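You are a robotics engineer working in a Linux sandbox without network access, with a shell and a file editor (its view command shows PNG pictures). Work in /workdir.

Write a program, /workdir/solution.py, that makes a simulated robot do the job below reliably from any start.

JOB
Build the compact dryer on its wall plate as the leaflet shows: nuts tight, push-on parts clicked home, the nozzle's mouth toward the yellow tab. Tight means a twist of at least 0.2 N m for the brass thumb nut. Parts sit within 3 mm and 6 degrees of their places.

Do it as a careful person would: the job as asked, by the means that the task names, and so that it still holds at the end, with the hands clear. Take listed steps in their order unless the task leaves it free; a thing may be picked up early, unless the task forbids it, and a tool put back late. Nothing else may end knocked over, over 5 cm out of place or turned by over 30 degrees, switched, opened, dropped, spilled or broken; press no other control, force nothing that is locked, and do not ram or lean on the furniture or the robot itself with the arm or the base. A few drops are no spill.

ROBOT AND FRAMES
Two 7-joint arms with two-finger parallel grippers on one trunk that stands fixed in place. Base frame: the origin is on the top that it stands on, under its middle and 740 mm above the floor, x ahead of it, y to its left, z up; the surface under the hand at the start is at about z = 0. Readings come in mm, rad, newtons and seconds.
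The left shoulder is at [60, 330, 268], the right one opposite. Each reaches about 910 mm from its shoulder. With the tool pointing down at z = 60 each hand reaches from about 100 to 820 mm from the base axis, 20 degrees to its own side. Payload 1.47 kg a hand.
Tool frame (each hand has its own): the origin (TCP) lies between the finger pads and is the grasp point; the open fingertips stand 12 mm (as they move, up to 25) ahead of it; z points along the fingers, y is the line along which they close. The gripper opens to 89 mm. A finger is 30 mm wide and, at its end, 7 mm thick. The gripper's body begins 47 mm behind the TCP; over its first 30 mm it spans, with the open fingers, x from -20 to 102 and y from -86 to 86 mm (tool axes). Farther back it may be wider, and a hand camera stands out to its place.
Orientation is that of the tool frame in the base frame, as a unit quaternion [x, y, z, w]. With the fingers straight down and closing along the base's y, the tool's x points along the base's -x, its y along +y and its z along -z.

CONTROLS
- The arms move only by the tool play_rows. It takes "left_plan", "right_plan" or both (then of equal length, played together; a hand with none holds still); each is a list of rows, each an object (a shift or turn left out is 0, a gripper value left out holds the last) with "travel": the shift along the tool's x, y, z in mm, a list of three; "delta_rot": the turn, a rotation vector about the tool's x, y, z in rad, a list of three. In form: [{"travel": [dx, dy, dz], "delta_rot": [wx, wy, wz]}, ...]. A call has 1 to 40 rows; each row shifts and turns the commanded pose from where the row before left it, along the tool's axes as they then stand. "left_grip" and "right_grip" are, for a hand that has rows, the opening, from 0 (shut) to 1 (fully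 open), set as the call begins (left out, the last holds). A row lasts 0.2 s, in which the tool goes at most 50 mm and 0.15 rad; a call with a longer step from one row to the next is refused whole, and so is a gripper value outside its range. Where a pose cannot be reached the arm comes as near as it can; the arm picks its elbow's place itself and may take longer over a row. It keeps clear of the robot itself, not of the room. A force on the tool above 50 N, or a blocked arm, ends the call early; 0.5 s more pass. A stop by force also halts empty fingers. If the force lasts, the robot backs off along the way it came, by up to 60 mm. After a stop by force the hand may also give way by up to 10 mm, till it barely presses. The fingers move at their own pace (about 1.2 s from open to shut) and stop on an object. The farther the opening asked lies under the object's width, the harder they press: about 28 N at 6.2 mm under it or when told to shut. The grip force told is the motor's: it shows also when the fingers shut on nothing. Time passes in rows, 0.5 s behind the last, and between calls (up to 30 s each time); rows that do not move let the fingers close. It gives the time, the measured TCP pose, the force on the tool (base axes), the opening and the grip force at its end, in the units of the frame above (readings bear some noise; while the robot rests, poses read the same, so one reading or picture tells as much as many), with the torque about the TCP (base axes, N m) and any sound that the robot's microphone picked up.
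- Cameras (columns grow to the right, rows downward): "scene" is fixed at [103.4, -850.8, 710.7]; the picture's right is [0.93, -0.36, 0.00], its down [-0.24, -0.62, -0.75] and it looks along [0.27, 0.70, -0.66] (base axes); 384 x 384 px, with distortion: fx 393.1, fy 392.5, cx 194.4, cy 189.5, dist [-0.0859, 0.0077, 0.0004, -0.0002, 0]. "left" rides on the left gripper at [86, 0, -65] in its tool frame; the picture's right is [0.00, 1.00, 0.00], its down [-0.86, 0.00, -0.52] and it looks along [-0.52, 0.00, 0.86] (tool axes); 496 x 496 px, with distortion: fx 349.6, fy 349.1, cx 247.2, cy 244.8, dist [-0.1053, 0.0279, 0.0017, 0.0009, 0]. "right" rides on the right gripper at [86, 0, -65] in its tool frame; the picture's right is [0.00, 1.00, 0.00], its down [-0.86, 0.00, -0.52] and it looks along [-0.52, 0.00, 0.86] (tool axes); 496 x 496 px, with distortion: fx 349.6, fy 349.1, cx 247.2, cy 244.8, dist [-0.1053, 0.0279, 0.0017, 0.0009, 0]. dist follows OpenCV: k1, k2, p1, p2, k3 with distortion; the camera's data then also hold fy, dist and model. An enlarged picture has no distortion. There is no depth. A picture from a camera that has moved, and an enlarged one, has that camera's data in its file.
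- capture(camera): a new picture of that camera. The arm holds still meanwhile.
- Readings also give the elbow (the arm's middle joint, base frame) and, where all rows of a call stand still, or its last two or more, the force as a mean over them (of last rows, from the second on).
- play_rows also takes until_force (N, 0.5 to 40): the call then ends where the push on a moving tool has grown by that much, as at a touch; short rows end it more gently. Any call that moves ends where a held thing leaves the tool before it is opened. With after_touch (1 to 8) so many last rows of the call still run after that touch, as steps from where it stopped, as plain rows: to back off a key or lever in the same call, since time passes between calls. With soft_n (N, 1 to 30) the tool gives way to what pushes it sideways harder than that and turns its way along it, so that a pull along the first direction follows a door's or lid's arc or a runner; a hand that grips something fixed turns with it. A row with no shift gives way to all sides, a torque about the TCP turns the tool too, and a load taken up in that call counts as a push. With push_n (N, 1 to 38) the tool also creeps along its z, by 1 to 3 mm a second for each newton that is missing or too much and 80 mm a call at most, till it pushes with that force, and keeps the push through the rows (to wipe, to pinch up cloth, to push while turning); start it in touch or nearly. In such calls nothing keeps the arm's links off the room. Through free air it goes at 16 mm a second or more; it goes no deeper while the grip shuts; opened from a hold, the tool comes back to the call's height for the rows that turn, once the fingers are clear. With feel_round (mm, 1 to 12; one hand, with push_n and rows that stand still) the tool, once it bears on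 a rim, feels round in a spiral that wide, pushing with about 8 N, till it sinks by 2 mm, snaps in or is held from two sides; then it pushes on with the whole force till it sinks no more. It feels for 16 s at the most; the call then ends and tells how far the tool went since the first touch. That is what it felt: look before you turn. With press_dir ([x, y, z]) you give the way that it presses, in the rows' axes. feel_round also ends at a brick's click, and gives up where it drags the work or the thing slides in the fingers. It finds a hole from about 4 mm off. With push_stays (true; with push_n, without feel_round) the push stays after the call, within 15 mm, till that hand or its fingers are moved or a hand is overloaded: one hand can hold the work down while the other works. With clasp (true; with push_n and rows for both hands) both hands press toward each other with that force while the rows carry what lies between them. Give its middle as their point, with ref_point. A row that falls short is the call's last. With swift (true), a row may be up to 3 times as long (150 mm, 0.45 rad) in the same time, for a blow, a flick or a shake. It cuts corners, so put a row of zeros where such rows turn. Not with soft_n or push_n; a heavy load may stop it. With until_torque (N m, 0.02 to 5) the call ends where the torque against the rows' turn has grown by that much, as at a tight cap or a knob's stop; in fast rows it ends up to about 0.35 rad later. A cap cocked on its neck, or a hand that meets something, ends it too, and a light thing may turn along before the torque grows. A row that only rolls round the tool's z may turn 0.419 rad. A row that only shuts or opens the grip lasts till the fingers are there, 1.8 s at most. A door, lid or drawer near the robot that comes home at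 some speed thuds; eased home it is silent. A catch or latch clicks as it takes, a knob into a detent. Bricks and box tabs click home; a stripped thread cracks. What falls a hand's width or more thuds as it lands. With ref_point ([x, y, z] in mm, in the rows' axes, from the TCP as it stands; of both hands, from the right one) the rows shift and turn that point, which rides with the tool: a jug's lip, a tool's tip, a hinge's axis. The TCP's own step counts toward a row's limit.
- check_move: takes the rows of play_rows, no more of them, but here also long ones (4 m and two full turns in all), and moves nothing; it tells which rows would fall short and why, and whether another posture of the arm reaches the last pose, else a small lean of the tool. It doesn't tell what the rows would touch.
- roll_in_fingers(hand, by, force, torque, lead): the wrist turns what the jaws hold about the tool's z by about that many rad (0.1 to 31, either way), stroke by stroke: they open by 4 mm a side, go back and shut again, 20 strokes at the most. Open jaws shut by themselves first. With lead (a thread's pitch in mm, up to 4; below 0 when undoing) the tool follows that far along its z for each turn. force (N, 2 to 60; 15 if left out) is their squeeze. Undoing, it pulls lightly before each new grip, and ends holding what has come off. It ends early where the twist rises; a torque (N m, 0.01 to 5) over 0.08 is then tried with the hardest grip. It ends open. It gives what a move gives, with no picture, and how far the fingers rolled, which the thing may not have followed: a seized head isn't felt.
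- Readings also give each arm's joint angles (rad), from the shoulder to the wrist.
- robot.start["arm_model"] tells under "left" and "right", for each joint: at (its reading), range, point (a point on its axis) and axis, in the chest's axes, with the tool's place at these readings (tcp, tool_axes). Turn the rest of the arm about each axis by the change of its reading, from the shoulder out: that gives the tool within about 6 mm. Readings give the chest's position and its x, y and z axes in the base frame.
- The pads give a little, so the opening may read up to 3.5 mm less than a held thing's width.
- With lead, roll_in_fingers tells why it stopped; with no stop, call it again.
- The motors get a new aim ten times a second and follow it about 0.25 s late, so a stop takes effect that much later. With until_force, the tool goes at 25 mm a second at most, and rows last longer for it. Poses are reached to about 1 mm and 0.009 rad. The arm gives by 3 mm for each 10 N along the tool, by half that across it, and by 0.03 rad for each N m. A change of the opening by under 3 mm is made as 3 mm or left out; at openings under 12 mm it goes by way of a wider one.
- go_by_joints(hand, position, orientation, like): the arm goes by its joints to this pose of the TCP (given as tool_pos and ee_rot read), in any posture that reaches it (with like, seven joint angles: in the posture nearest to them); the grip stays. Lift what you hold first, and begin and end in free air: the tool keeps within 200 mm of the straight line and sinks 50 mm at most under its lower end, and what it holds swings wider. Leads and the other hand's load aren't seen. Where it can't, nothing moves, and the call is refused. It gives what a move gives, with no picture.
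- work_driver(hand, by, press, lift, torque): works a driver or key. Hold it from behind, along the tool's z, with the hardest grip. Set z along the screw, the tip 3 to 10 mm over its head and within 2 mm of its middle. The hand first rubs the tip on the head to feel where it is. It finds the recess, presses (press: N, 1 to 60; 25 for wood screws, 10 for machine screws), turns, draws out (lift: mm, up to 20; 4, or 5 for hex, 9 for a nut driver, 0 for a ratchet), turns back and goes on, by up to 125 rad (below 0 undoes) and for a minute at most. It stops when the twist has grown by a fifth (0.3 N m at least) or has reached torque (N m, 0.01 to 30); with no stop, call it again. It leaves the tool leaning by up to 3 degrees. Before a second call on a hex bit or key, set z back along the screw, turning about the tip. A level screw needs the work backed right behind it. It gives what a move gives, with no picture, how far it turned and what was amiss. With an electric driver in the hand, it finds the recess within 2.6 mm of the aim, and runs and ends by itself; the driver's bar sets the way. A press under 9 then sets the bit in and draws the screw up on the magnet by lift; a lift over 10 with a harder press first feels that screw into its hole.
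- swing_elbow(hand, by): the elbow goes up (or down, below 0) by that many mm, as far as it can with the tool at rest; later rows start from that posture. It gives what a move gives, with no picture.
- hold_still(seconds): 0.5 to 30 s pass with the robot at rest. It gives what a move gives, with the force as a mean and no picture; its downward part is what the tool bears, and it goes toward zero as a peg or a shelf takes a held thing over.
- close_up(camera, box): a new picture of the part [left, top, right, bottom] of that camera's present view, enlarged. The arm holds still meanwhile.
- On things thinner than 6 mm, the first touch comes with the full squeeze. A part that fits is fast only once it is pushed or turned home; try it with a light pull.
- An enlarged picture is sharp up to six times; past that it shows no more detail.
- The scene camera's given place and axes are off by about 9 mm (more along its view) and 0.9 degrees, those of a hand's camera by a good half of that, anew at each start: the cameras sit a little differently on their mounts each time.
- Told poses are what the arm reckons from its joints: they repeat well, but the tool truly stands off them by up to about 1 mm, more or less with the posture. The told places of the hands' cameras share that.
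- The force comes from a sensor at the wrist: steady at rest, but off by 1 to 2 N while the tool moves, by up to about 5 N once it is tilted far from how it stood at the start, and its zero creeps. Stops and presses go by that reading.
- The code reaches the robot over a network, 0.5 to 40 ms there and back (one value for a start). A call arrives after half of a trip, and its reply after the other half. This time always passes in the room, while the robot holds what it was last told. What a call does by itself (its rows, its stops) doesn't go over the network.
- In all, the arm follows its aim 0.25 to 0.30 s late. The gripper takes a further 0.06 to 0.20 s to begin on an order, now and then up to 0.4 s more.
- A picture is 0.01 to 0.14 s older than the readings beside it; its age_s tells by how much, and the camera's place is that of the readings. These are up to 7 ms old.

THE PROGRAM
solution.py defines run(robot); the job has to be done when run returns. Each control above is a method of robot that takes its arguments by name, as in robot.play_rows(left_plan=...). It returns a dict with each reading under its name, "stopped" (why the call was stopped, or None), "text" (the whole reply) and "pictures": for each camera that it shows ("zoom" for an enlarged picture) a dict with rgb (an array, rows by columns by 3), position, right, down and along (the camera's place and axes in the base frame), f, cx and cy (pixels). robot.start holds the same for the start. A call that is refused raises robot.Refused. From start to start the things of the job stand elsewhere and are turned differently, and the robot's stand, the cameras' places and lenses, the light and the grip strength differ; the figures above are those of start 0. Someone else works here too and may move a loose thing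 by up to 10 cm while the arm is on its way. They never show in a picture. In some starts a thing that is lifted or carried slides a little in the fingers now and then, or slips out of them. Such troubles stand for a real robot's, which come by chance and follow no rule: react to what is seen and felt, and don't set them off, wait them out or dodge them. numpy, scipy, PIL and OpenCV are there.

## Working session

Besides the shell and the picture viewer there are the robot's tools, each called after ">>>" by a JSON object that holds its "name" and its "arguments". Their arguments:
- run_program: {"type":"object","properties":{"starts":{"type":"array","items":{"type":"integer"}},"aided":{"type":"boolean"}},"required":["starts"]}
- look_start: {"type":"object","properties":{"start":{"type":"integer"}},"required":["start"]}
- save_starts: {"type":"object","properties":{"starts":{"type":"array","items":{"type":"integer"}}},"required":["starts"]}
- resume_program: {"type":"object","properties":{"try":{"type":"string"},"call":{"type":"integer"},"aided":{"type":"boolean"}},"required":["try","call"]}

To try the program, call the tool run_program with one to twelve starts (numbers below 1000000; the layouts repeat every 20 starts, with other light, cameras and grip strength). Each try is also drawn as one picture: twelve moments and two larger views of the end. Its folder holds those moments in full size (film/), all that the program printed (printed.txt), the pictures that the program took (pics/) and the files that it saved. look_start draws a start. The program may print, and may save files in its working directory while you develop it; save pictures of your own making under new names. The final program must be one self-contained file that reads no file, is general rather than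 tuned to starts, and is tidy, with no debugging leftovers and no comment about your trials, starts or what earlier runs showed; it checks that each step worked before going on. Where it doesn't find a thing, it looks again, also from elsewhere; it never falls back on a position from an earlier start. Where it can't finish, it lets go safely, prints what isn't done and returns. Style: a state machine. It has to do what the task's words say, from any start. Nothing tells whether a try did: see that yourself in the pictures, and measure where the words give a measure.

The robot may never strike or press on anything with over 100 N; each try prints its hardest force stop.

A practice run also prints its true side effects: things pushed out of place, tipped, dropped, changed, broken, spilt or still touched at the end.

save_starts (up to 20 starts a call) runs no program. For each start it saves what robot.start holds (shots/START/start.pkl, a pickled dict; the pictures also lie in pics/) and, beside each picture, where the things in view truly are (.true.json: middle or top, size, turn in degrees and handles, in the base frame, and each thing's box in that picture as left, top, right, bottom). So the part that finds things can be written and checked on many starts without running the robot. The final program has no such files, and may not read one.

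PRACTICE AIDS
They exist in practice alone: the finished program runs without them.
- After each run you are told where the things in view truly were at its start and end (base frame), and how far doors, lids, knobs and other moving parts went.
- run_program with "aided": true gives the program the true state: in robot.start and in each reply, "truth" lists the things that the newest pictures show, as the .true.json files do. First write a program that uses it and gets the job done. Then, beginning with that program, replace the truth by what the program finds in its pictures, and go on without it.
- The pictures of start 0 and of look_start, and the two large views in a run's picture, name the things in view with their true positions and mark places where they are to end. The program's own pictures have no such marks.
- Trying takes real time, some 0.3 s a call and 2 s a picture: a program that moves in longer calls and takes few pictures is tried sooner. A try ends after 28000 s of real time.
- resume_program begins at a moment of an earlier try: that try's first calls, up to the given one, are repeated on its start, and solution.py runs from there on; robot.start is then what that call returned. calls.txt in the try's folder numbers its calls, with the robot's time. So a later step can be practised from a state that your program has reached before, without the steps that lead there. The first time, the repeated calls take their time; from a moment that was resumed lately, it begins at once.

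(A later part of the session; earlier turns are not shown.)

```bash
cd /workdir; cat src/c_vision.py src/d_search.py
```

```text
# ---------------------------------------------------------------------------
# Pictures, and fitting a shape's edges to them
# ---------------------------------------------------------------------------

class View:
    """One picture, freed of distortion, with the place of its camera and the things that block its sight."""

    def __init__(self, picture, mount=np.eye(4), blockers=()):
        self.rgb = np.ascontiguousarray(picture["rgb"])
        self.focal = float(picture["f"])
        self.centre = np.array([picture["cx"], picture["cy"]], float)
        if picture.get("dist") is not None:
            lens = np.array([[self.focal, 0, self.centre[0]], [0, picture["fy"], self.centre[1]], [0, 0, 1]])
            ideal = np.array([[self.focal, 0, self.centre[0]], [0, self.focal, self.centre[1]], [0, 0, 1]])
            self.rgb = cv2.undistort(self.rgb, lens, np.asarray(picture["dist"], float), None, ideal)
        axes = Rotation.from_matrix(np.array([picture["right"], picture["down"], picture["along"]]).T).as_matrix()
        self.told = frame(picture["position"], axes)
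        self.pose = self.told @ mount
        self.blockers = list(blockers)
        self.size = np.array(self.rgb.shape[1::-1])
        self.blurred = {}

    @property
    def eye(self):
        return self.pose[:3, 3]

    def pixels(self, local):
        return self.centre + self.focal * local[..., :2] / np.maximum(local[..., 2:], 1.0)

    def project(self, points):
        return self.pixels(place(invert(self.pose), points))

    def on_level(self, pixels, z):
        """The points at height z that these pixels show."""
        flat = (np.asarray(pixels, float) - self.centre) / self.focal
        rays = np.concatenate([flat, np.ones(flat.shape[:-1] + (1,))], -1) @ self.pose[:3, :3].T
        return self.eye + rays * ((z - self.eye[2]) / np.minimum(rays[..., 2], -1e-3))[..., None]

    def contains(self, pixels, margin=2):
        return np.all((pixels >= margin) & (pixels <= self.size - 1 - margin), axis=-1)

    def blocked(self, points):
        hidden = np.zeros(len(points), bool)
        for shape, pose in self.blockers:
            back = invert(pose)
            hidden |= shape.hides(place(back, points), place(back, self.eye))
        return hidden

    def tone(self, step):
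        """The picture with its dark tones stretched, smoothed for sampling every step pixels."""
        level = max(0, int(round(2 * np.log2(step))))
        if level not in self.blurred:
            tone = np.sqrt(self.rgb.astype(np.float32) / 255 + 0.02)
            self.blurred[level] = cv2.GaussianBlur(tone, (0, 0), 0.75 * 2 ** (level / 2))
        return self.blurred[level]


def sample(image, pixels):
    pixels = pixels.astype(np.float32)
    return cv2.remap(image, pixels[..., 0], pixels[..., 1], cv2.INTER_LINEAR, borderMode=cv2.BORDER_REPLICATE)


class Match:
    """The visible edge points of a shape in one view, each with the picture's edge nearest to it."""

    FAINT, CLEAR = 0.008, 0.035

    def __init__(self, view, shape, pose, reach):
        eye = place(invert(pose), view.eye)
        points, tangents = shape.edges(eye)
        world = place(pose, points)
        pixels = view.project(world)
        along = view.project(world + 0.1 * tangents @ pose[:3, :3].T) - pixels
        depth = place(invert(view.pose), world)[:, 2]
        seen = view.contains(pixels, 4) & (depth > 20) & (np.linalg.norm(along, axis=1) * depth > 0.02 * view.focal)
        seen[seen] = ~shape.hides(points[seen], eye)
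        seen[seen] = ~view.blocked(world[seen])
        self.view, self.index, self.points = view, np.flatnonzero(seen), points[seen]
        along, pixels = unit(along[seen]), pixels[seen]
        self.normals = along[:, ::-1] * (1, -1)
        self.scale = view.focal / np.median(depth[seen] if seen.any() else 300)
        self.span = max(reach * self.scale, 2.5)
        self.offsets, self.weights = self.search(pixels, along) if seen.any() else (np.zeros(0), np.zeros(0))
        self.targets = pixels + self.offsets[:, None] * self.normals

    def search(self, pixels, along):
        step = max(1.0, self.span / 9)
        half = int(np.ceil(self.span / step)) + 2
        across = np.arange(-half, half + 1) * step
        line = pixels[:, None] + across[None, :, None] * self.normals[:, None]
        tone = self.view.tone(step)
        profile = sum(sample(tone, line + k * step * along[:, None]) for k in (-1.5, 0, 1.5)) / 3
        slope = np.linalg.norm(profile[:, 2:] - profile[:, :-2], axis=2)
        before, here, after = slope[:, :-2], slope[:, 1:-1], slope[:, 2:]
        strength = np.tanh((here - self.FAINT).clip(0) / self.CLEAR) * ((here >= before) & (here > after))
        offsets = across[2:-2] + step * 0.5 * (before - after) / np.minimum(before - 2 * here + after, -1e-6)
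        merit = strength * (1 + here.clip(0, 0.3)) * np.exp(-2 * (across[2:-2] / self.span) ** 2)
        best = np.arange(len(pixels)), merit.argmax(1)
        return offsets[best].clip(-self.span, self.span), strength[best]

    def misses(self, pose, camera=None):
        """How far (pixels) each point lies from its edge, with the shape and the camera at these poses."""
        local = place(invert(self.view.pose if camera is None else camera) @ pose, self.points)
        return ((self.view.pixels(local) - self.targets) * self.normals).sum(1)

    def support(self):
        """For each point, from 0 to 1, how well an edge of the picture bears it out."""
        return self.weights * np.exp(-0.5 * (self.offsets / max(0.3 * self.scale, 0.8)) ** 2)


def solve(misses, matches, values, doubt, rounds=3):
    """Robust least squares: misses(values) gives the matches' misses; doubt is each value's prior spread."""
    weights = np.concatenate([match.weights for match in matches])
    widths = np.concatenate([np.full(len(match.weights), 0.3 * match.span) for match in matches])
    for _ in range(rounds):
        now = misses(values)
        slopes = np.array([(misses(values + 1e-4 * step) - now) / 1e-4 for step in np.diag(doubt)]).T
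        trust = weights / (widths ** 2 + now ** 2) ** 2 * widths ** 2
        normal = slopes.T @ (slopes * trust[:, None]) + np.eye(len(values))
        values = values - doubt * np.linalg.solve(normal, slopes.T @ (trust * now) + values / doubt)
    return values


ON_TABLE = np.array([20, 20, 0.05, 1e-4, 1e-4, 0.5])
ANYHOW = np.array([10, 10, 10, 0.2, 0.2, 0.3])


def fit(shape, views, pose, doubt=ON_TABLE, reaches=(5, 3, 2, 1.2, 0.8), axes=np.eye(3)):
    """Move the shape till its edges lie on the pictures'. Returns the pose and the share of edges borne out.

    doubt says how far it may shift along, and turn about, the given axes; reaches are the search widths (mm).
    """
    def moved(values):
        return nudge(pose, np.r_[axes @ values[:3], axes @ values[3:]])

    values = np.zeros(6)
    for reach in reaches:
        matches = [Match(view, shape, moved(values), reach) for view in views]
        values = solve(lambda v: np.concatenate([match.misses(moved(v)) for match in matches]),
                       matches, values, np.asarray(doubt, float))
    return moved(values), agreement(shape, views, moved(values))


def agreement(shape, views, pose):
    support = np.concatenate([Match(view, shape, pose, 0.8).support() for view in views])
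    return support.sum() / max(len(support), 30)

# ---------------------------------------------------------------------------
# Finding things: by their colours first, then by their edges
# ---------------------------------------------------------------------------

# Each colour as log(red / green) and log(blue / green), counted from the table's wood.
HUES = {"wood": (0.03, 0.0), "pale": (-0.19, 0.38), "brown": (0.3, -0.06), "orange": (0.72, -0.18), "red": (1.0, 0.28),
        "yellow": (0.0, -0.72), "green": (-1.0, -0.28), "teal": (-1.0, 0.4), "blue": (-0.7, 0.95)}
COLOURS = [*HUES, "dark"]


def wood_colour(view):
    """The mean colour of the table's wood as this camera sees it."""
    rgb = cv2.blur(view.rgb, (5, 5)).reshape(-1, 3).astype(float)
    return np.median(rgb[(rgb[:, 0] > 1.05 * rgb[:, 1]) & (rgb[:, 1] > 1.15 * rgb[:, 2]) & (rgb[:, 1] > 40)], axis=0)


def colour_map(view, wood):
    """For each pixel, the index of its colour in COLOURS."""
    light = np.log((cv2.GaussianBlur(view.rgb.astype(np.float32), (0, 0), 0.8) + 2) / (wood + 2).astype(np.float32))
    hue = light[..., ::2] - light[..., 1:2]
    labels = np.argmin([np.square(hue - np.float32(mark)).sum(2) for mark in HUES.values()], axis=0)
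    brightest = light.max(2)
    labels[(brightest < -1.4) | (labels == COLOURS.index("pale")) & (brightest < -0.5)] = COLOURS.index("dark")
    return labels


def coloured(labels, colours):
    return np.isin(labels, [COLOURS.index(colour) for colour in colours])


def silhouette(view, things, margin=0):
    """The pixels that the things cover, and so many more round them."""
    mask = np.zeros(view.size[::-1], np.uint8)
    for shape, pose in things:
        for solid in shape.solids:
            local = place(invert(view.pose) @ pose, solid.corners)
            if local[:, 2].max() > 5:
                local[:, 2] = local[:, 2].clip(5)
                outline = cv2.convexHull(view.pixels(local).clip(-9000, 9000).round().astype(np.int32))
                cv2.fillConvexPoly(mask, outline, 1)
    return cv2.distanceTransform(1 - mask, cv2.DIST_L2, 3) <= margin


class Spot:
    """A patch of a picture that isn't bare table: its middle, the widest disc (mm) that fits in, and its colours."""

    def __init__(self, view, labels, unknown, core, depth):
        rows, columns = np.nonzero(core)
        self.pixel = np.array([columns.mean(), rows.mean()])
        self.girth = 2 * depth * place(invert(view.pose), view.on_level(self.pixel, 20))[2] / view.focal
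        away = cv2.distanceTransform(np.uint8(~core), cv2.DIST_L2, 3) / depth
        self.patch, around = away < 0.8, (away > 1.3) & (away < 1.8)
        self.stands_alone = unknown[around].sum() < 0.3 * around.sum()
        self.shares = np.bincount(labels[self.patch], minlength=len(COLOURS)) / self.patch.sum()

    def share(self, colours):
        return sum(self.shares[COLOURS.index(colour)] for colour in colours)


def spots(view, labels, known):
    """The patches that neither the table nor the known things account for, widest first."""
    mask = cv2.morphologyEx(np.uint8(labels > 0), cv2.MORPH_CLOSE, np.ones((3, 3)))
    holes = ndimage.label(mask == 0)[0]
    mask[np.bincount(holes.ravel())[holes] < 400] = 1
    mask[silhouette(view, [*known, *view.blockers], 5) | (view.rgb.max(2) == 0)] = 0
    found, unknown = [], mask.copy()
    while len(found) < 60:
        depth = cv2.distanceTransform(np.pad(mask, 1), cv2.DIST_L2, 5)[1:-1, 1:-1]
        if depth.max() < 4:
            break
        cores = ndimage.label(depth > 0.8 * depth.max())[0]
        found.append(Spot(view, labels, unknown, cores == cores.flat[depth.argmax()], depth.max()))
        mask[cv2.dilate(np.uint8(found[-1].patch), np.ones((5, 5))) > 0] = 0
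    return found


def colour_agreement(view, labels, shape, pose, colours):
    """The share of a thing's outline that has its colours, less half the share of its surroundings that has."""
    sighted = ~silhouette(view, view.blockers[:1], 3)
    margin = view.focal / np.linalg.norm(view.eye - pose[:3, 3])
    inside = silhouette(view, [(shape, pose)]) & sighted
    around = silhouette(view, [(shape, pose)], 7 * margin) & ~silhouette(view, [(shape, pose), *view.blockers], 2 * margin)
    alike = coloured(labels, colours)
    return alike[inside].sum() / max(inside.sum(), 60) - 0.5 * alike[around].sum() / max(around.sum(), 1)


def edge_maps(view, step):
    """The picture shrunk by step: for each of eight directions, how clear an edge across it is."""
    size = np.ceil(view.size / step).astype(int)
    grid = np.dstack(np.meshgrid(np.arange(size[0]), np.arange(size[1]))) * step
    down, right = np.gradient(sample(view.tone(step), grid), axis=(0, 1))
    slopes = np.array([np.linalg.norm(right * np.cos(angle) + down * np.sin(angle), axis=2)
                       for angle in np.arange(8) * np.pi / 8])
    return np.tanh((2 * (slopes - 0.7 * np.roll(slopes, 4, axis=0)) - Match.FAINT).clip(0) / Match.CLEAR)


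def scan(shape, view, poses, grain, spread):
    """Slide each pose over the table, in steps of grain up to spread; returns (score, best pose) for each."""
    step = max(1.0, grain * view.focal / np.linalg.norm(view.eye - poses[0][:3, 3]))
    reach = int(spread / grain) + 1
    maps = np.pad(edge_maps(view, step), ((0, 0), (reach + 1, reach + 1), (reach + 1, reach + 1)), constant_values=0.3)
    windows = np.lib.stride_tricks.sliding_window_view(maps, (2 * reach + 1,) * 2, axis=(1, 2))
    results = []
    for pose in poses:
        eye = place(invert(pose), view.eye)
        points, tangents = shape.edges(eye)
        some = slice(None, None, len(points) // 260 + 1)
        shown = ~shape.hides(points[some], eye)
        world = place(pose, points[some][shown])
        pixels = view.project(world)
        along = view.project(world + 0.1 * tangents[some][shown] @ pose[:3, :3].T) - pixels
        inside = view.contains(pixels)
        direction = (np.arctan2(-along[:, 0], along[:, 1]) * 8 / np.pi).round().astype(int) % 8
        columns, rows = (pixels[inside] / step).round().astype(int).T + 1
        score = (windows[direction[inside], rows, columns] - 0.3).sum(0)
        best = np.array(np.unravel_index(score.argmax(), score.shape))[::-1]
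        middle = world.mean(0)
        moved = view.on_level(view.project(middle) + (best - reach) * step, middle[2]) - middle
        results.append((score.max(), shift(*moved) @ pose))
    return results


def track(shape, views, pose, spread=5.0, doubt=ON_TABLE):
    """Find again a thing that has shifted by up to spread from this pose. Returns its pose and its agreement."""
    pose = scan(shape, views[0], [pose], 0.8, spread)[0][1]
    return fit(shape, views, pose, doubt, (2.5, 1.6, 1.2, 0.8))


def locate(shape, views, rests, middle, spread=None, tries=5):
    """The resting pose near the middle (a point on the table) that the pictures bear out best, and how well.

    rests lists the ways in which the thing can rest, each with the turn after which it looks the same again.
    """
    grain = max(0.7, np.ptp(shape.corners(), axis=0).max() / 56)
    poses = [shift(*middle) @ turn(Z, yaw) @ rest for rest, period in rests for yaw in range(0, period, 5)]
    chosen = []
    for _, pose in sorted(scan(shape, views[0], poses, grain, spread or 18 * grain), key=lambda entry: -entry[0]):
        if len(chosen) < tries and all(gap(pose, other)[1] > 14 for other in chosen):
            chosen.append(pose)
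    fits = [track(shape, views, fit(shape, views, pose, reaches=grain * np.array([2.5, 1.8, 1.2]))[0], 2 * grain)
            for pose in chosen]
    return max(fits, key=lambda entry: evidence(shape, views, entry[0]))


def evidence(shape, views, pose):
    """The edge points borne out, less a price for each that should show."""
    return sum((Match(view, shape, pose, 0.8).support() - 0.4).sum() for view in views)


def calibrate(shape, views, pose):
    """Find how a hand's camera sits on its mount from views of one fixed thing that lies near this pose.

    Returns the thing's pose, the camera's offset from its told place, and the agreement reached.
    """
    doubt = np.r_[ON_TABLE, 4, 4, 7, 0.012, 0.012, 0.012, np.tile([0.3] * 3 + [0.001] * 3, len(views))]
    values = np.zeros(len(doubt))

    def arrange(v):
        mount = nudge(np.eye(4), v[6:12])
        for view, wobble in zip(views, v[12:].reshape(-1, 6)):
            view.pose = nudge(view.told @ mount, wobble)
        return nudge(pose, v[:6]), mount

    def misses(v):
        placed = arrange(v)[0]
        return np.concatenate([match.misses(placed) for match in matches])

    matches = []
    for view in views:
        guesses = [shift(*depth * view.pose[:3, 2]) @ pose @ turn(Z, yaw)
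                   for depth in range(-24, 25, 4) for yaw in (-1, 0, 1)]
        ranked = sorted(scan(shape, view, guesses, 1.0, 28), key=lambda entry: -entry[0])
        fits = [fit(shape, [view], guess, ANYHOW, (2.5, 2, 1.5, 1.2, 0.8)) for _, guess in ranked[:3]]
        matches.append(Match(view, shape, max(fits, key=lambda entry: entry[1])[0], 1.0))
    for span in (100, 20, 6):
        for match in matches:
            match.span = span
        values = solve(misses, matches, values, doubt, rounds=2)
    for reach in (1.5, 1.0, 0.8):
        matches = [Match(view, shape, arrange(values)[0], reach) for view in views]
        values = solve(misses, matches, values, doubt, rounds=2)
    placed, mount = arrange(values)
    return placed, mount, agreement(shape, views, placed)
```

```bash
cd /workdir; cat src/e_arm.py src/f_parts.py
```

```text
# ---------------------------------------------------------------------------
# The arms, and the room that they move in
# ---------------------------------------------------------------------------

DOWN = frame(axes=np.diag([-1.0, 1.0, -1.0]))
CAMERA = frame((86.4, 0, -64.3), np.array([[0, 1, 0], [-0.856, 0, -0.517], [-0.517, 0, 0.856]]).T)
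CAMERA_LEAN = 31.1
FULL_OPENING = 89.0
BALL = np.vstack([[(0, 0, -1)], circle(0.71, -0.71, count=8), circle(1, 0, count=10)])


class Setback(Exception):
    """A step did not go as planned; what was known about the part in hand may no longer hold."""


@functools.lru_cache(maxsize=None)
def gripper(width):
    """The gripper's shape and its skin at an opening of so many whole mm."""
    shape = gripper_shape(width)
    return shape, skin(shape, 7.0)


class Room:
    """How high things stand over each spot of the table, for keeping clear of them."""

    CORNER, SIZE = np.array([-150, -950]), (1000, 1900)

    def __init__(self, things):
        self.blocks = sorted((place(pose, solid.corners) for shape, pose in things for solid in shape.solids),
                             key=lambda corners: corners[:, 2].max())
        self.maps = {}

    def heights(self, margin):
        if margin not in self.maps:
            heights = np.full(self.SIZE, 1.0, np.float32)
            for corners in self.blocks:
                outline = cv2.convexHull((corners[:, :2] - self.CORNER)[:, ::-1].round().astype(np.int32))
                top = float(corners[:, 2].max() + min(margin, 0.6 * margin + 1))
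                cv2.fillConvexPoly(heights, outline, top)
                cv2.polylines(heights, [outline], True, top, max(1, 2 * margin))
            self.maps[margin] = heights
        return self.maps[margin]

    def clear(self, points, margin):
        cells = (points[:, :2] - self.CORNER).round().astype(int).clip(0, np.array(self.SIZE) - 1)
        return bool(np.all(points[:, 2] >= self.heights(margin)[cells[:, 0], cells[:, 1]]))

    def clearance(self, points):
        """The widest of a few margins that all the points keep, or 0."""
        widest = 0
        for margin in (2, 4, 7, 12, 20):
            if not self.clear(points, margin):
                break
            widest = margin
        return widest


class Chain:
    """An arm's joints: where they put the tool, and which angles reach a pose."""

    def __init__(self, model, chest):
        self.zero, self.limits = np.array(model["at"]), np.array(model["range"])
        self.points, self.axes = np.array(model["point"]) + chest, unit(np.array(model["axis"]))
        self.tool = frame(np.array(model["tcp"]) + chest, Rotation.from_matrix(np.array(model["tool_axes"]).T).as_matrix())
        self.base = self.points[0, :2]
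        self.sense = np.sign(self.axes[0, 2])
        self.aside = self.compose([50 * np.sign(self.base[1]), 430, 430, 0, 0, 0])

    def forward(self, joints):
        """The tool's pose, and each joint's place and axis."""
        motion, points, axes = np.eye(4), [], []
        for point, axis, angle in zip(self.points, self.axes, joints - self.zero):
            points.append(place(motion, point))
            axes.append(motion[:3, :3] @ axis)
            rotation = spin(axis * angle)
            motion = motion @ frame(point - rotation @ point, rotation)
        return motion @ self.tool, np.array(points), np.array(axes)

    def inverse(self, pose, joints, rounds=12):
        """Joint angles near the given ones, the elbow drawn upward, that reach the pose; None if there are none."""
        joints = np.array(joints, float)
        for _ in range(rounds):
            tool, points, axes = self.forward(joints)
            error = np.r_[(pose - tool)[:3, 3] / 300, cv2.Rodrigues(pose[:3, :3] @ tool[:3, :3].T)[0][:, 0]]
            if np.abs(error).max() < 0.003:
                inside = np.all((joints > self.limits[:, 0] + 0.06) & (joints < self.limits[:, 1] - 0.06))
                return joints if inside else None
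            slopes = np.vstack([np.cross(axes, tool[:3, 3] - points).T / 300, axes.T])
            slopes[:, 2] = 0
            step = slopes.T @ np.linalg.solve(slopes @ slopes.T + 1e-4 * np.eye(6), error)
            step[2] = -0.5 * joints[2]
            joints += step * min(1, 0.5 / np.abs(step).max())
        return None

    def posture(self, pose):
        """The usual elbow-up joint angles for a pose, or None."""
        bearing, _, _, roll = self.describe(pose)[:4]
        guess = np.radians([self.sense * bearing, 0, 0, 110, 0, 60, -self.sense * roll])
        return self.inverse(pose, guess, 30)

    def describe(self, pose):
        """A pose as bearing, reach and height from the arm's base, the wrist's roll, and the tool's lean."""
        out = pose[:2, 3] - self.base
        bearing = heading(out)
        axes = (turn(Z, -bearing) @ pose)[:3, :3]
        lean = unit(np.cross(-Z, axes[:, 2])) * np.arccos(np.clip(-axes[2, 2], -1, 1))
        return np.array([bearing, np.linalg.norm(out), pose[2, 3], heading(spin(-lean) @ axes[:, 0]), *lean[:2]])

    def compose(self, terms):
        bearing, reach, height, roll = terms[:4]
        axes = spin([*terms[4:], 0]) @ (turn(Z, roll + 180) @ DOWN)[:3, :3]
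        return shift(*self.base) @ turn(Z, bearing) @ frame((reach, 0, height), axes)

    def links(self, joints):
        """Points on the underside of the forearm and the wrist."""
        points = self.forward(joints)[1]
        centres = np.linspace(points[3], points[4], 7)
        return (centres[:, None] + 62 * BALL).reshape(-1, 3)


def rows_through(start, poses):
    rows = []
    for pose in poses:
        step = invert(start) @ pose
        rows.append({"travel": step[:3, 3].tolist(), "delta_rot": rotvec_of(step).tolist()})
        start = pose
    return rows


def straight(start, goal, stride=30.0):
    distance, angle = gap(start, goal)
    count = int(max(distance / stride, angle / 7)) + 1
    return [between(start, goal, (index + 1) / count) for index in range(count)]


class Arm:
    """One arm with its gripper and camera."""

    def __init__(self, robot, side):
        self.robot, self.side = robot, side
        self.chain = Chain(robot.start["arm_model"][side], np.array(robot.start["chest position"]))
        self.mount, self.wood, self.parked = np.eye(4), None, False
        self.lens = View(robot.start["pictures"][side])
        self.sounds = []
        self.read(robot.start)

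    def read(self, reply):
        side = self.side
        self.pose = frame(reply[f"{side}_tool_pos"], Rotation.from_quat(reply[f"{side}_ee_rot"]).as_matrix())
        self.joints = np.array(reply[f"{side}_joint angles"])
        self.force = np.array(reply[f"{side}_wrist_force"])
        self.width, self.elbow = reply[f"{side}_gripper_width"], np.array(reply[f"{side}_elbow"])
        self.stopped, self.text = reply["stopped"] or "", reply["text"]
        self.sounds.append(str(reply.get("heard", "")))
        self.aim = self.pose

    def call(self, control, **arguments):
        try:
            self.read(getattr(self.robot, control)(**arguments))
        except self.robot.Refused as refusal:
            raise Setback(f"{control} was refused: {refusal}") from refusal

    def play(self, rows, width=None, **options):
        if width is not None:
            options[f"{self.side}_grip"] = float(np.clip(width / FULL_OPENING, 0, 1))
        for first in range(0, len(rows), 40):
            self.call("play_rows", **{f"{self.side}_plan": rows[first:first + 40]}, **options)
            if self.stopped:
                break

    def follow(self, poses, **options):
        """Go through the poses in free air; anything that stops the arm is a setback.

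        Rows count from the commanded pose, which isn't told: aim is a running estimate of it.
        """
        goal = poses[-1]
        for _ in range(2):
            self.play(rows_through(self.aim, poses), **options)
            miss = gap(self.pose, goal)[0]
            if self.stopped or miss > 20:
                break
            if miss < 2:
                log("  miss", (self.pose - goal)[:3, 3], np.degrees(rotvec_of(self.pose @ invert(goal))))  #DEV
                self.aim = between(goal, self.pose, 0.25)
                return
            poses = straight(self.pose, goal)
        if self.stopped or miss > 5:
            raise Setback(f"the {self.side} arm did not get there: {self.stopped or 'it fell short'}")

    def move(self, goal, stride=30.0, **options):
        self.follow(straight(self.aim, goal, stride), **options)

    def feel(self, way, force, stride=4.0):
        """Shift by way (base axes) until something pushes back with that force; tells whether it did."""
        start, way = self.aim, np.asarray(way, float)
        self.play(rows_through(start, straight(start, shift(*way) @ start, stride)), until_force=force)
        share = (self.pose - start)[:3, 3] @ way / (way @ way) if self.stopped else 1
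        self.aim = shift(*share * way) @ start
        return bool(self.stopped)

    def wiggle(self, radius, push):
        """Go once round a small level circle while pushing along the tool, and end where the work lets it rest."""
        middle = self.aim
        ring = [shift(*point) @ middle for point in circle(radius, 0, count=6 + int(5 * radius))]
        self.play(rows_through(middle, [middle, *ring, ring[0], middle, middle]), push_n=push)
        self.aim = shift(z=(self.pose - middle)[2, 3]) @ middle

    def grip(self, width):
        aim = self.aim
        self.play([{}, {}], width)
        self.aim = aim

    def can_follow(self, poses):
        """The robot's own word on whether it reaches the poses and keeps clear of itself."""
        every = len(poses) // 40 + 1
        rows = rows_through(self.pose, poses[::-1][::every][::-1])
        try:
            return "short" not in self.robot.check_move(**{f"{self.side}_plan": rows})["text"]
        except self.robot.Refused:
            return False

    def arc(self, start, goal):
        """Poses from start to goal round the arm's base, the wrist rolling the way that its joint allows."""
        first, last = self.chain.describe(start), self.chain.describe(goal)
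        distance = abs(np.radians(last[0] - first[0])) * max(first[1], last[1]) + np.linalg.norm((last - first)[1:3])
        angle = abs(last[0] - first[0] + last[3] - first[3]) + np.degrees(np.linalg.norm((last - first)[4:]))
        count = int(max(distance / 35, angle / 7)) + 1
        while True:
            poses = [self.chain.compose(terms) for terms in np.linspace(first, last, count + 1)]
            if all(gap(a, b)[1] < 8 for a, b in zip(poses, poses[1:])):
                return poses[1:]
            count += 1 + count // 5

    def hull(self, width=None):
        return gripper(int(round(self.width if width is None else width)))[1]

    def route(self, goal, room, load=None):
        """The lowest way to the goal that keeps clear of the room: up, across and down. None if there is none."""
        start = self.aim
        hull = self.hull() if load is None else np.vstack([self.hull(), load])
        ends = [min(12, room.clearance(place(pose, hull))) for pose in (start, goal)]
        if not ends[1]:
            return None
        for level in (0, 90, 130, 170, 220, 280, 350, 430):
            above = [shift(z=max(0, level - pose[2, 3])) @ pose for pose in (start, goal)]
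            legs = [(straight(start, above[0]), ends[0]), (self.arc(*above), 12 if level else min(max(ends), 12)),
                    (straight(above[1], goal), ends[1])]
            if all(not margin or room.clear(place(between(a, b, share), hull), margin)
                   for poses, margin in legs for a, b in zip(poses[:1] + poses, poses) for share in (0.5, 1)):
                poses = [pose for leg, _ in legs for pose in leg]
                if self.reaches(poses, room):
                    return [b for a, b in zip([start] + poses, poses) if max(gap(a, b)) > 0.05] or [goal]
        return None

    def reaches(self, poses, room):
        joints = self.chain.posture(poses[0])
        for pose in poses:
            joints = None if joints is None else self.chain.inverse(pose, joints)
            if joints is None or not room.clear(self.chain.links(joints), 12):
                return False
        return True

    def raise_elbow(self):
        """Swing the elbow back up if it has drifted to the side."""
        joints = self.chain.posture(self.pose)
        if joints is not None:
            sag = self.chain.forward(joints)[1][3, 2] - self.elbow[2]
            if sag > 60:
                self.call("swing_elbow", hand=self.side, by=float(sag))

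    def travel(self, goal, room, load=None, then=()):
        """Go to the goal if there is a way, and if the arm can go on through the poses then; tells whether it went."""
        poses = self.route(goal, room, load)
        if poses is None or not self.can_follow(poses + list(then)):
            return False
        self.parked = False
        self.follow(poses)
        self.raise_elbow()
        return True

    def unwind(self, pose):
        """Go to a pose high in free air by the joints, into the usual posture."""
        self.call("go_by_joints", hand=self.side, position=pose[:3, 3].tolist(),
                  orientation=Rotation.from_matrix(pose[:3, :3]).as_quat().tolist(),
                  like=self.chain.posture(pose).tolist())

    def look(self, points=None, blockers=()):
        """A picture, enlarged to hold the given points if there are any."""
        if points is None:
            picture = self.robot.capture(camera=self.side)["pictures"][self.side]
        else:
            self.lens.pose = self.pose @ CAMERA @ self.mount
            pixels = self.lens.project(points)
            pixels = self.lens.centre + 0.97 * (pixels - self.lens.centre)
            side = float(np.clip(np.ptp(pixels, axis=0).max(), 84, self.lens.size.min() - 1))
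            corner = ((pixels.min(0) + pixels.max(0) - side) / 2).clip(0, self.lens.size - 1 - side)
            box = [int(value) for value in (*corner, *(corner + side))]
            picture = self.robot.close_up(camera=self.side, box=box)["pictures"]["zoom"]
        return View(picture, self.mount, [(gripper(int(round(self.width)))[0], self.pose), *blockers])


def viewpoint(target, distance, slant, facing):
    """The tool's pose from which its camera looks at the target, slant off the vertical, toward that heading."""
    axes = turn(Z, facing) @ turn(Y, CAMERA_LEAN - slant) @ DOWN
    return shift(*(np.asarray(target) - (axes @ CAMERA @ shift(z=distance))[:3, 3])) @ axes


# ---------------------------------------------------------------------------
# The parts in the leaflet's order, and the ways of holding them
# ---------------------------------------------------------------------------

ROUND = 15
ANY_WAY = range(0, 360, 15)
FINGER_HALF_WIDTH = 15.0


class Thing:
    """Something on the table, with its pose as last seen (None while that is unknown)."""

    def __init__(self, name, shape):
        self.name, self.shape, self.pose = name, shape, None
        corners = shape.corners()
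        self.centre = (corners.min(0) + corners.max(0)) / 2

    def middle(self):
        return place(self.pose, self.centre)


class Part(Thing):
    """A part of the dryer.

    looks:  its colours (the first one tells it apart), and the width of the widest disc that fits in its outline
    period: the turn about its own axis after which it looks the same
    hold:   the height of the fingertips on it, and its width for each way that the fingers may close on it
    seat:   what it goes on, its place on that, and how far above that place it first meets anything
    """

    def __init__(self, name, shape, looks, period, hold, seat, at=(0, 0), tumbles=True):
        super().__init__(name, shape)
        (self.colours, self.girth), self.period = looks, period
        (self.height, self.widths), self.at = hold, at
        self.base, self.seat, self.entry = seat[0], shift(*seat[1]), seat[2]
        self.skin = skin(shape, 6.0)
        tilts = [(np.eye(4), period)]
        if tumbles:
            tilts += [(turn(X, 90), 360), (turn(Y, 90), 360)][:1 if period == ROUND else 2] + [(turn(X, 180), period)]
        self.rests = [(self.resting(tilt), 5 if turns == ROUND else turns) for tilt, turns in tilts]
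        self.last_seen, self.fitted, self.setbacks = None, None, 0
        self.clicks, self.thread = False, 0

    def place_on_plate(self):
        """Its seat in the plate's frame, going by where the part under it has come to sit."""
        return self.seat if self.base is None else self.base.fitted @ self.seat

    def resting(self, tilt):
        corners = place(tilt, self.shape.corners())
        return shift(*-(corners.min(0) + corners.max(0))[:2] / 2, -corners[:, 2].min()) @ tilt

    def uprightness(self):
        """1 where it stands, 0 where it lies on its side, -1 where it is upside down."""
        return int(round(self.pose[2, 2]))

    def top_grips(self):
        """The tool's poses in the part's frame for putting it in its place, each with the width between the pads."""
        return [(shift(*self.at, self.height + fingertip(width)) @ turn(Z, way + side) @ DOWN, width)
                for ways, width in self.widths for way in ways for side in (0, 180)]

    def grip(self, across, lean, ups, aside=0.0):
        """A grip across the part's middle, as deep as the table allows with each of ups (its axes) pointing up."""
        along = spin(across * np.radians(lean)) @ -ups[0]
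        axes = np.array([np.cross(across, along), across, along]).T
        corners = self.shape.corners()
        tip = self.centre + 10 * along + aside * axes[:, 0]
        for up in ups:
            lowest = tip @ up - FINGER_HALF_WIDTH * abs(axes[:, 0] @ up) - (corners @ up).min()
            tip = tip + max(0.0, 3.0 - lowest) * up
        width = np.ptp(corners @ across)
        return frame(tip, axes) @ shift(z=-fingertip(width)), width


def dryer_parts():
    """The parts in the order in which they are fitted."""
    along_x, along_y, every_way = (90,), (0,), range(0, 180, 15)
    fuse = Part("fuse carrier", fuse_shape(), (["red"], 26), 180,
                (15, [(along_x, 26), (along_y, 14)]), (None, (-50, 62, PLATE_TOP), 12))
    terminal = Part("terminal block", terminal_shape(), (["green"], 28), 180,
                    (13, [(along_x, 16), (along_y, 32)]), (None, (-60, -60, PLATE_TOP), 10))
    timer = Part("timer", timer_shape(), (["blue"], 36), 180,
                 (22, [(along_x, 36), (along_y, 28)]), (None, (48, -68, PLATE_TOP), 12))
    motor = Part("motor", motor_shape(), (["pale", "dark", "brown"], 46), ROUND,
                 (19.5, [(every_way, 46)]), (None, (36, 22, PLATE_TOP), 16))
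    capacitor = Part("capacitor", capacitor_shape(), (["pale", "dark"], 27), ROUND,
                     (30, [(every_way, 27)]), (None, (-12, -66, PLATE_TOP), 18))
    fan = Part("fan", fan_shape(), (["orange", "red", "brown"], 56), ROUND,
               (4, [(every_way, 56)]), (motor, (0, 0, 38), 15))
    housing = Part("fan housing", housing_shape(), (["dark", "pale"], 68), 360,
                   (48, [(every_way, 40)]), (None, (36, 22, POST_TOP - 42.5), 40), tumbles=False)
    nuts = [Part("thumb nut", nut_shape(), (["yellow"], 25), ROUND,
                 (8, [(every_way, 24.8)]), (None, (*stud, POST_TOP + 3.5), 12)) for stud in STUDS]
    heater = Part("heater", heater_shape(), (["brown", "pale", "dark"], 40), ROUND,
                  (55, [(every_way, 40)]), (None, (-48, 0, PLATE_TOP), 14))
    air_filter = Part("air filter", filter_shape(), (["yellow"], 53), ROUND,
                      (4, [(every_way, 53)]), (housing, (0, 0, 46), 14))
    cover = Part("cover", cover_shape(), (["pale"], 175), 360,
                 (100, [((80, 90, 100), 44)]), (None, (0, 0, PLATE_TOP), 88), at=COLLAR, tumbles=False)
    nozzle = Part("nozzle", nozzle_shape(), (["pale", "dark"], 46), 360,
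                  (4, [((-20, -10, 0, 10, 20), 54)]), (cover, (*COLLAR, COVER_TOP), 14), tumbles=False)
    button = Part("button cap", button_shape(), (["teal"], 28), ROUND,
                  (8.5, [(every_way, 28)]), (cover, (*BEZEL, COVER_TOP + 0.4), 8))
    for part in (fuse, terminal, timer, fan, heater, air_filter, cover, nozzle, button):
        part.clicks = True
    for nut in nuts:
        nut.thread = 6.2
    return [fuse, terminal, timer, motor, capacitor, fan, housing, *nuts, heater, air_filter, cover, nozzle, button]
```

```bash
cd /workdir; cat src/g_plan.py; sed -n 1,215p src/h_job.py
```

```text
# ---------------------------------------------------------------------------
# Choosing the next move for a part
# ---------------------------------------------------------------------------

HOVER = 65.0
NEAR = 130.0
LEANS = (0, -20, 20, -35, 35, 55, 65)


class Transfer:
    """One arm takes a part with one grip, and puts it down at the goal: its seat, or a free spot of the table."""

    def __init__(self, arm, part, grip, width, opening, goal, final):
        self.arm, self.part, self.grip, self.width = arm, part, grip, width
        self.opening, self.goal, self.final = opening, goal, final


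class Planner:
    """Lists the transfers that bring a part nearer to its seat, best first."""

    def __init__(self, arms, part, seat, room, free_spots):
        self.arms, self.part, self.seat, self.room, self.free_spots = arms, part, seat, room, free_spots
        self.rated = {}

    def rate(self, arm, tool, opening):
        """How good a tool pose is for closing or opening the fingers at, or None if it won't do."""
        key = arm.side, round(opening), (tool.round(2) + 0.0).tobytes()
        if key not in self.rated:
            self.rated[key] = None
            _, reach, _, roll = arm.chain.describe(tool)[:4]
            if abs(roll) < 160 and reach < 800:
                way = [tool @ shift(z=-back) for back in (0, 15, 35, HOVER)]
                clearance = self.room.clearance(np.vstack([place(pose, arm.hull(opening)) for pose in way]))
                if clearance and arm.reaches(way[::3], self.room):
                    self.rated[key] = min(clearance, 12) - (roll / 90) ** 2 - (max(abs(reach - 420) - 130, 0) / 50) ** 2
        return self.rated[key]

    def picks(self, arm, pose, grips):
        """Those of the grips that the arm can take with the part at this pose: (rating, grip, width, opening)."""
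        found = []
        for grip, width in grips:
            for spare in (26, 12):
                opening = min(width + spare, FULL_OPENING)
                rating = self.rate(arm, pose @ grip, opening)
                if rating is not None:
                    found.append((rating + spare / 10, grip, width, opening))
                    break
        return sorted(found, key=lambda pick: -pick[0])

    def to_seat(self, pose):
        part, found = self.part, []
        seats = [self.seat @ turn(Z, yaw) for yaw in range(0, 360, part.period)]
        for arm in self.arms:
            for rating, grip, width, opening in self.picks(arm, pose, part.top_grips()):
                ratings = [self.rate(arm, seat @ grip, width + 8) for seat in seats]
                ends = [(end, seat) for end, seat in zip(ratings, seats) if end is not None]
                if ends:
                    end, seat = max(ends, key=lambda entry: entry[0])
                    found.append((rating + end, Transfer(arm, part, grip, width, opening, seat, True)))
        return [transfer for _, transfer in sorted(found, key=lambda entry: -entry[0])]

    def grips(self, pose, tilt):
        """Grips on the part at this pose whose fingers close level, and that suit it again once it is tipped by tilt."""
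        part, up = self.part, pose[2, :3]
        lying = abs(up[2]) < 0.5
        for way in range(0, 360, 90 if lying or part.period != ROUND else 30):
            across = spin(up * np.radians(way)) @ (Z if lying else X)
            for lean, tip in itertools.product(LEANS, {tilt, -tilt}):
                new_up = spin(across * np.radians(tip)) @ up
                if (not tilt or new_up[2] > up[2] + 0.5) and -36 < lean - tip < 66:
                    for aside in (0,) if tilt or lean else (0, -9, 9):
                        grip, width = part.grip(across, lean, [up, new_up], aside)
                        if width < FULL_OPENING - 10:
                            yield grip, width, new_up, 4 * np.cos(np.radians(lean)) ** 2 - abs(aside) / 3

    def to_table(self, pose, tilt, spots):
        """Transfers to one of the spots that leave the part as it rests (tilt 0), or tip it nearer to upright (90)."""
        part = self.part
        if len(part.rests) > 1:
            grips = list(self.grips(pose, tilt))
        else:
            grips = [(shift(z=abs(lean) / 4) @ grip @ turn(Y, lean), width, Z, -abs(lean) / 5)
                     for grip, width in part.top_grips() for lean in (0, -15, 15)]
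        picks = [(rating + merit, arm, grip, width, opening, up) for arm in self.arms for *one, up, merit in grips
                 for rating, grip, width, opening in self.picks(arm, pose, [one])]
        for _, arm, grip, width, opening, up in sorted(picks, key=lambda pick: -pick[0]):
            rest = part.resting(frame(axes=Rotation.align_vectors([Z], [up])[0].as_matrix()))
            goals = []
            for spot in spots:
                roll = arm.chain.describe(shift(*spot) @ rest @ grip)[3]
                goals += [shift(*spot) @ turn(Z, yaw - roll) @ rest for yaw in (0, 40, -40, 90, -90)]
            for goal in goals:
                if self.room.clear(place(goal, part.skin) + 2 * Z, 20) and (self.rate(arm, goal @ grip, width + 16) or 0) > 4:
                    yield Transfer(arm, part, grip, width, opening, goal, False)

    def leads_on(self, goal):
        if goal[2, 2] > 0.5:
            return bool(self.to_seat(goal))
        return next(self.to_table(goal, 90, [goal[:3, 3] * (1, 1, 0), *self.free_spots[:3]]), None) is not None

    def transfers(self):
        pose = self.part.pose
        if self.part.uprightness() > 0:
            yield from self.to_seat(pose)
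        near = sorted(self.free_spots, key=lambda spot: np.linalg.norm(spot - pose[:3, 3]))
        for tilt in (0,) if self.part.uprightness() > 0 else (90, 0):
            spots = [self.part.middle() * (1, 1, 0), *near] if tilt else near
            taken = set()
            for transfer in self.to_table(pose, tilt, spots):
                key = transfer.arm.side, transfer.grip.tobytes()
                if key not in taken and self.leads_on(transfer.goal):
                    taken.add(key)
                    yield transfer

    def clearings(self, place_to_free):
        """Transfers that only take the part away from a place."""
        spots = [spot for spot in self.free_spots if np.linalg.norm(spot - place_to_free) > NEAR + 30]
        return self.to_table(self.part.pose, 0, spots)

# ---------------------------------------------------------------------------
# The job, as a state machine: each state is a method that returns the next state
# ---------------------------------------------------------------------------

SURVEY_HEIGHT = 520
SURVEY_SPOTS = [(340, 165), (340, -165), (340, 495), (340, -495), (200, 0), (500, 330), (500, -330), (480, 0),
                (220, 560), (220, -560), (480, 600), (480, -600), (230, 200), (230, -200)]
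# Roll from the arm's own heading, slant and distance.
CALIBRATION_VIEWS = [(0, 10, 400), (-60, 34, 290), (-130, 18, 270), (60, 36, 340), (130, 22, 280), (90, 20, 260),
                     (-90, 20, 300), (30, 30, 280)]
IN_HAND = np.array([3, 0.3, 0.15, 0.002, 0.01, 0.03])
SLIPPED = np.array([4, 0.3, 4, 0.01, 0.2, 0.1])
NEARBY = np.array([2, 2, 1, 0.001, 0.001, 0.02])
STANDING = np.array([3, 3, 0.15, 0.001, 0.001, 0.02])


class Job:
    def __init__(self, robot):
        self.arms = [Arm(robot, side) for side in ("left", "right")]
        self.body = Thing("robot", robot_shape([arm.chain.base for arm in self.arms]))
        self.body.pose = np.eye(4)
        self.plate, self.leaflet = Thing("wall plate", plate_shape()), Thing("leaflet", leaflet_shape())
        self.parts = dryer_parts()
        self.bare = set()
        self.part, self.transfer, self.held = None, None, None

    def run(self):
        state = self.start
        while state:
            log("STATE", state.__name__, self.part and self.part.name)  #DEV
            try:
                state = state()
            except Setback as setback:
                log("SETBACK", setback)  #DEV
                if state == self.recover or self.part is None or self.part.setbacks > 2: raise
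                state = self.recover

    # -- what is known of the table

    def things(self, *ignored):
        return [(thing.shape, thing.pose) for thing in (self.body, self.plate, self.leaflet, *self.parts)
                if thing.pose is not None and thing not in ignored]

    def room(self, *ignored):
        return Room(self.things(*ignored))

    def missing(self):
        return [part for part in self.parts if part.pose is None and part.fitted is None]

    def free_spots(self):
        """Bare spots of the table within easy reach, those with the most room round them first."""
        room, middle, rated = self.room(self.part), self.plate.pose[:3, 3], []
        distances = cv2.distanceTransform(np.uint8(room.heights(2) < 2), cv2.DIST_L2, 3)
        for cell in self.bare:
            spot = np.array([*cell, 0.0])
            if 170 < spot[0] < 480 and np.linalg.norm(spot - middle) < 400:
                space = distances[tuple((spot[:2] - Room.CORNER).astype(int))]
                rated.append((min(space, 130) - 0.1 * np.linalg.norm(spot - middle), space, spot))
        spots = []
        for _, space, spot in sorted(rated, key=lambda entry: -entry[0]):
            if space > 50 and len(spots) < 10 and all(np.linalg.norm(spot - other) > 60 for other in spots):
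                spots.append(spot)
        return spots

    # -- moving and looking

    def travel(self, arm, goal, room, load=None, then=()):
        """Bring an arm to the goal, the other one out of its way first. Tells whether that could be done."""
        if arm is not self.arm and not self.arm.parked:
            if arm.route(goal, room, load) is None:
                return False
            self.park()
        self.arm = arm
        return arm.travel(goal, room, load, then)

    def park(self):
        if not self.arm.travel(self.arm.chain.aside, self.room()):
            raise Setback(f"the {self.arm.side} arm found no way aside")
        if abs(self.arm.joints[2]) > 1:
            self.arm.unwind(self.arm.chain.aside)
        self.arm.parked = True

    def visit(self, target, distance, slant, rolls=(0, 60, -60, 120, -120)):
        """Bring a hand's camera to look at the target. Tells whether that could be done."""
        target, room = np.asarray(target, float), self.room()
        for arm in sorted(self.arms, key=lambda arm: np.linalg.norm(target[:2] - arm.chain.base) - 120 * (arm is self.arm)):
            for roll in rolls:
                facing = heading(target[:2] - arm.chain.base) + 180 + roll
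                if self.travel(arm, viewpoint(target, distance, slant, facing), room):
                    return True
        return False

    def overview(self):
        """A wide picture from the working hand, and its colours."""
        view = self.arm.look()
        if self.arm.wood is None:
            self.arm.wood = wood_colour(view)
        return view, colour_map(view, self.arm.wood)

    def close_look(self, thing, pose, margin=10):
        corners = place(pose, thing.shape.corners())
        around = brick(*zip(corners.min(0) - margin, corners.max(0) + margin))
        return self.arm.look(around, self.things(thing))

    def note_bare_table(self, view, labels):
        cells = np.array([(x, y, 0) for x in range(100, 600, 20) for y in range(-800, 801, 20)])
        pixels = view.project(cells)
        cells, pixels = cells[view.contains(pixels)], pixels[view.contains(pixels)].astype(int)
        space = cv2.distanceTransform(np.uint8(labels == 0), cv2.DIST_L2, 3)[pixels[:, 1], pixels[:, 0]]
        self.bare.update((x, y) for x, y, _ in cells[space * view.eye[2] / view.focal > 35])

    def shows(self, part, view, pose, agreed):
        """Whether the picture bears out that the part is at this pose, its edges agreeing that well."""
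        tinted = colour_agreement(view, colour_map(view, self.arm.wood), part.shape, pose, part.colours)
        log("shows", part.name, agreed, tinted, place(pose, part.centre), pose[2, 2])  #DEV
        show("rec", view, [(part.shape, pose)])  #DEV
        return agreed > 0.72 or agreed > 0.35 and tinted > 0.45 and agreed + tinted > 1.15

    def recognise(self, part, view, middle):
        """The part's pose if the picture shows it resting near that point of the table, else None."""
        pose, agreed = locate(part.shape, [view], part.rests, middle)
        return pose if self.shows(part, view, pose, agreed) else None

    def look_for_parts(self, view, labels):
        """Try the missing parts on each patch of the picture that no known thing accounts for."""
        for spot in spots(view, labels, self.things()):
            middle = view.on_level(spot.pixel, 0.4 * min(spot.girth, 140)) * (1, 1, 0)
            likely = [part for part in self.missing() if 0.6 < spot.girth / part.girth < 1.65
                      and spot.share(part.colours) > 0.6 and spot.share(part.colours[:1]) > 0.15]
            if likely and spot.stands_alone and np.linalg.norm(middle - self.plate.pose[:3, 3]) < 700:
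                size = max(np.ptp(part.shape.corners(), axis=0).max() for part in likely) * 0.7 + 10
                close = self.arm.look(middle + brick((-size, size), (-size, size), (0, 40)), self.things())
                poses = [(part, self.recognise(part, close, middle)) for part in likely]
                found = [(agreement(part.shape, [close], pose), part, pose) for part, pose in poses if pose is not None]
                if found:
                    _, part, part.pose = max(found, key=lambda entry: entry[0])

    # -- the states

    def start(self):
        for arm in self.arms:
            arm.move(shift(z=max(0, 380 - arm.pose[2, 3])) @ arm.pose)
        for arm in reversed(self.arms):
            arm.unwind(arm.chain.aside)
            arm.parked = True
        return self.find_plate

    def find_plate(self):
        for spot in SURVEY_SPOTS:
            if self.visit((*spot, 0), SURVEY_HEIGHT, 0):
                view, labels = self.overview()
                for patch in spots(view, labels, self.things()):
                    if 120 < patch.girth < 230:
                        pose, agreed = locate(self.plate.shape, [view], [(np.eye(4), 360)], view.on_level(patch.pixel, 0))
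                        log("plate", agreed, pose[:3, 3])  #DEV
                        if agreed > 0.48 and view.contains(view.project(pose[:3, 3]), 60):
                            self.plate.pose = pose
                            return self.find_leaflet
        return self.finish

    def find_leaflet(self):
        """The leaflet stands behind the plate; it is the one thing tall enough to be in a hand's way."""
        self.leaflet.pose = behind = self.plate.pose @ shift(x=180)
        if self.visit(place(behind, (-130, 0, 0)), SURVEY_HEIGHT, 0):
            view = self.arm.look()
            guesses = [behind @ turn(Z, yaw) for yaw in range(-12, 13)]
            pose = max(scan(self.leaflet.shape, view, guesses, 3.0, 110), key=lambda entry: entry[0])[1]
            self.leaflet.pose, agreed = fit(self.leaflet.shape, [view], pose, reaches=(8, 5, 3))
            log("leaflet", agreed, place(self.leaflet.pose, self.leaflet.centre), heading(self.leaflet.pose[:3, 0]))  #DEV
            show("leaf", view, [(self.leaflet.shape, self.leaflet.pose)])  #DEV
        return self.calibrate_cameras

    def calibrate_cameras(self):
        middle = place(self.plate.pose, (0, 0, 20))
        around = place(self.plate.pose, brick((-108, 108), (-108, 108), (0, 30)))
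        for arm in sorted(self.arms, key=lambda arm: arm is not self.arm):
            views, room = [], self.room()
            for roll, slant, distance in CALIBRATION_VIEWS:
                facing = heading(middle[:2] - arm.chain.base) + 180 + roll
                if len(views) < 5 and self.travel(arm, viewpoint(middle, distance, slant, facing), room):
                    views.append(arm.look(around))
            self.plate.pose, arm.mount, agreed = calibrate(self.plate.shape, views, self.plate.pose)
            log("calibrated", arm.side, len(views), agreed, self.plate.pose[:3, 3], heading(self.plate.pose[:3, 0]), arm.mount[:3, 3], np.degrees(rotvec_of(arm.mount)))  #DEV
        return self.survey

    def survey(self):
        """Look over the table till every part is found: first where a lost one was last seen, then everywhere."""
        places = [part.last_seen[:2] for part in self.missing() if part.last_seen is not None]
        nearest_first = sorted(SURVEY_SPOTS[:4], key=lambda spot: -spot[1] * self.arm.chain.base[1])
        for spot in places + nearest_first + SURVEY_SPOTS[4:]:
            if not self.missing():
                break
            if self.visit((*spot, 0), SURVEY_HEIGHT, 0):
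                view, labels = self.overview()
                self.note_bare_table(view, labels)
                self.look_for_parts(view, labels)
        log("missing", [part.name for part in self.missing()])  #DEV
        checkpoint(self)  #DEV
        return self.choose

    def choose(self):
        """Bring a hand over the next part of the leaflet, or over a part that is in the way of that one."""
        due, *later = [part for part in self.parts if part.fitted is None] or [None]
        if due is None or due.pose is None:
            return self.finish
        near = sorted((np.linalg.norm(place(part.pose, part.skin) - due.middle(), axis=1).min(), index)
                      for index, part in enumerate(later) if part.pose is not None)
        room = self.room()
        for self.part in [due] + [later[index] for distance, index in near if distance < NEAR]:
            part = self.part
            planner = Planner(self.arms, part, self.plate.pose @ due.place_on_plate(), self.room(part), self.free_spots())
            for transfer in itertools.islice(planner.transfers() if part is due else planner.clearings(due.middle()), 60):
                tool = part.pose @ transfer.grip
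```

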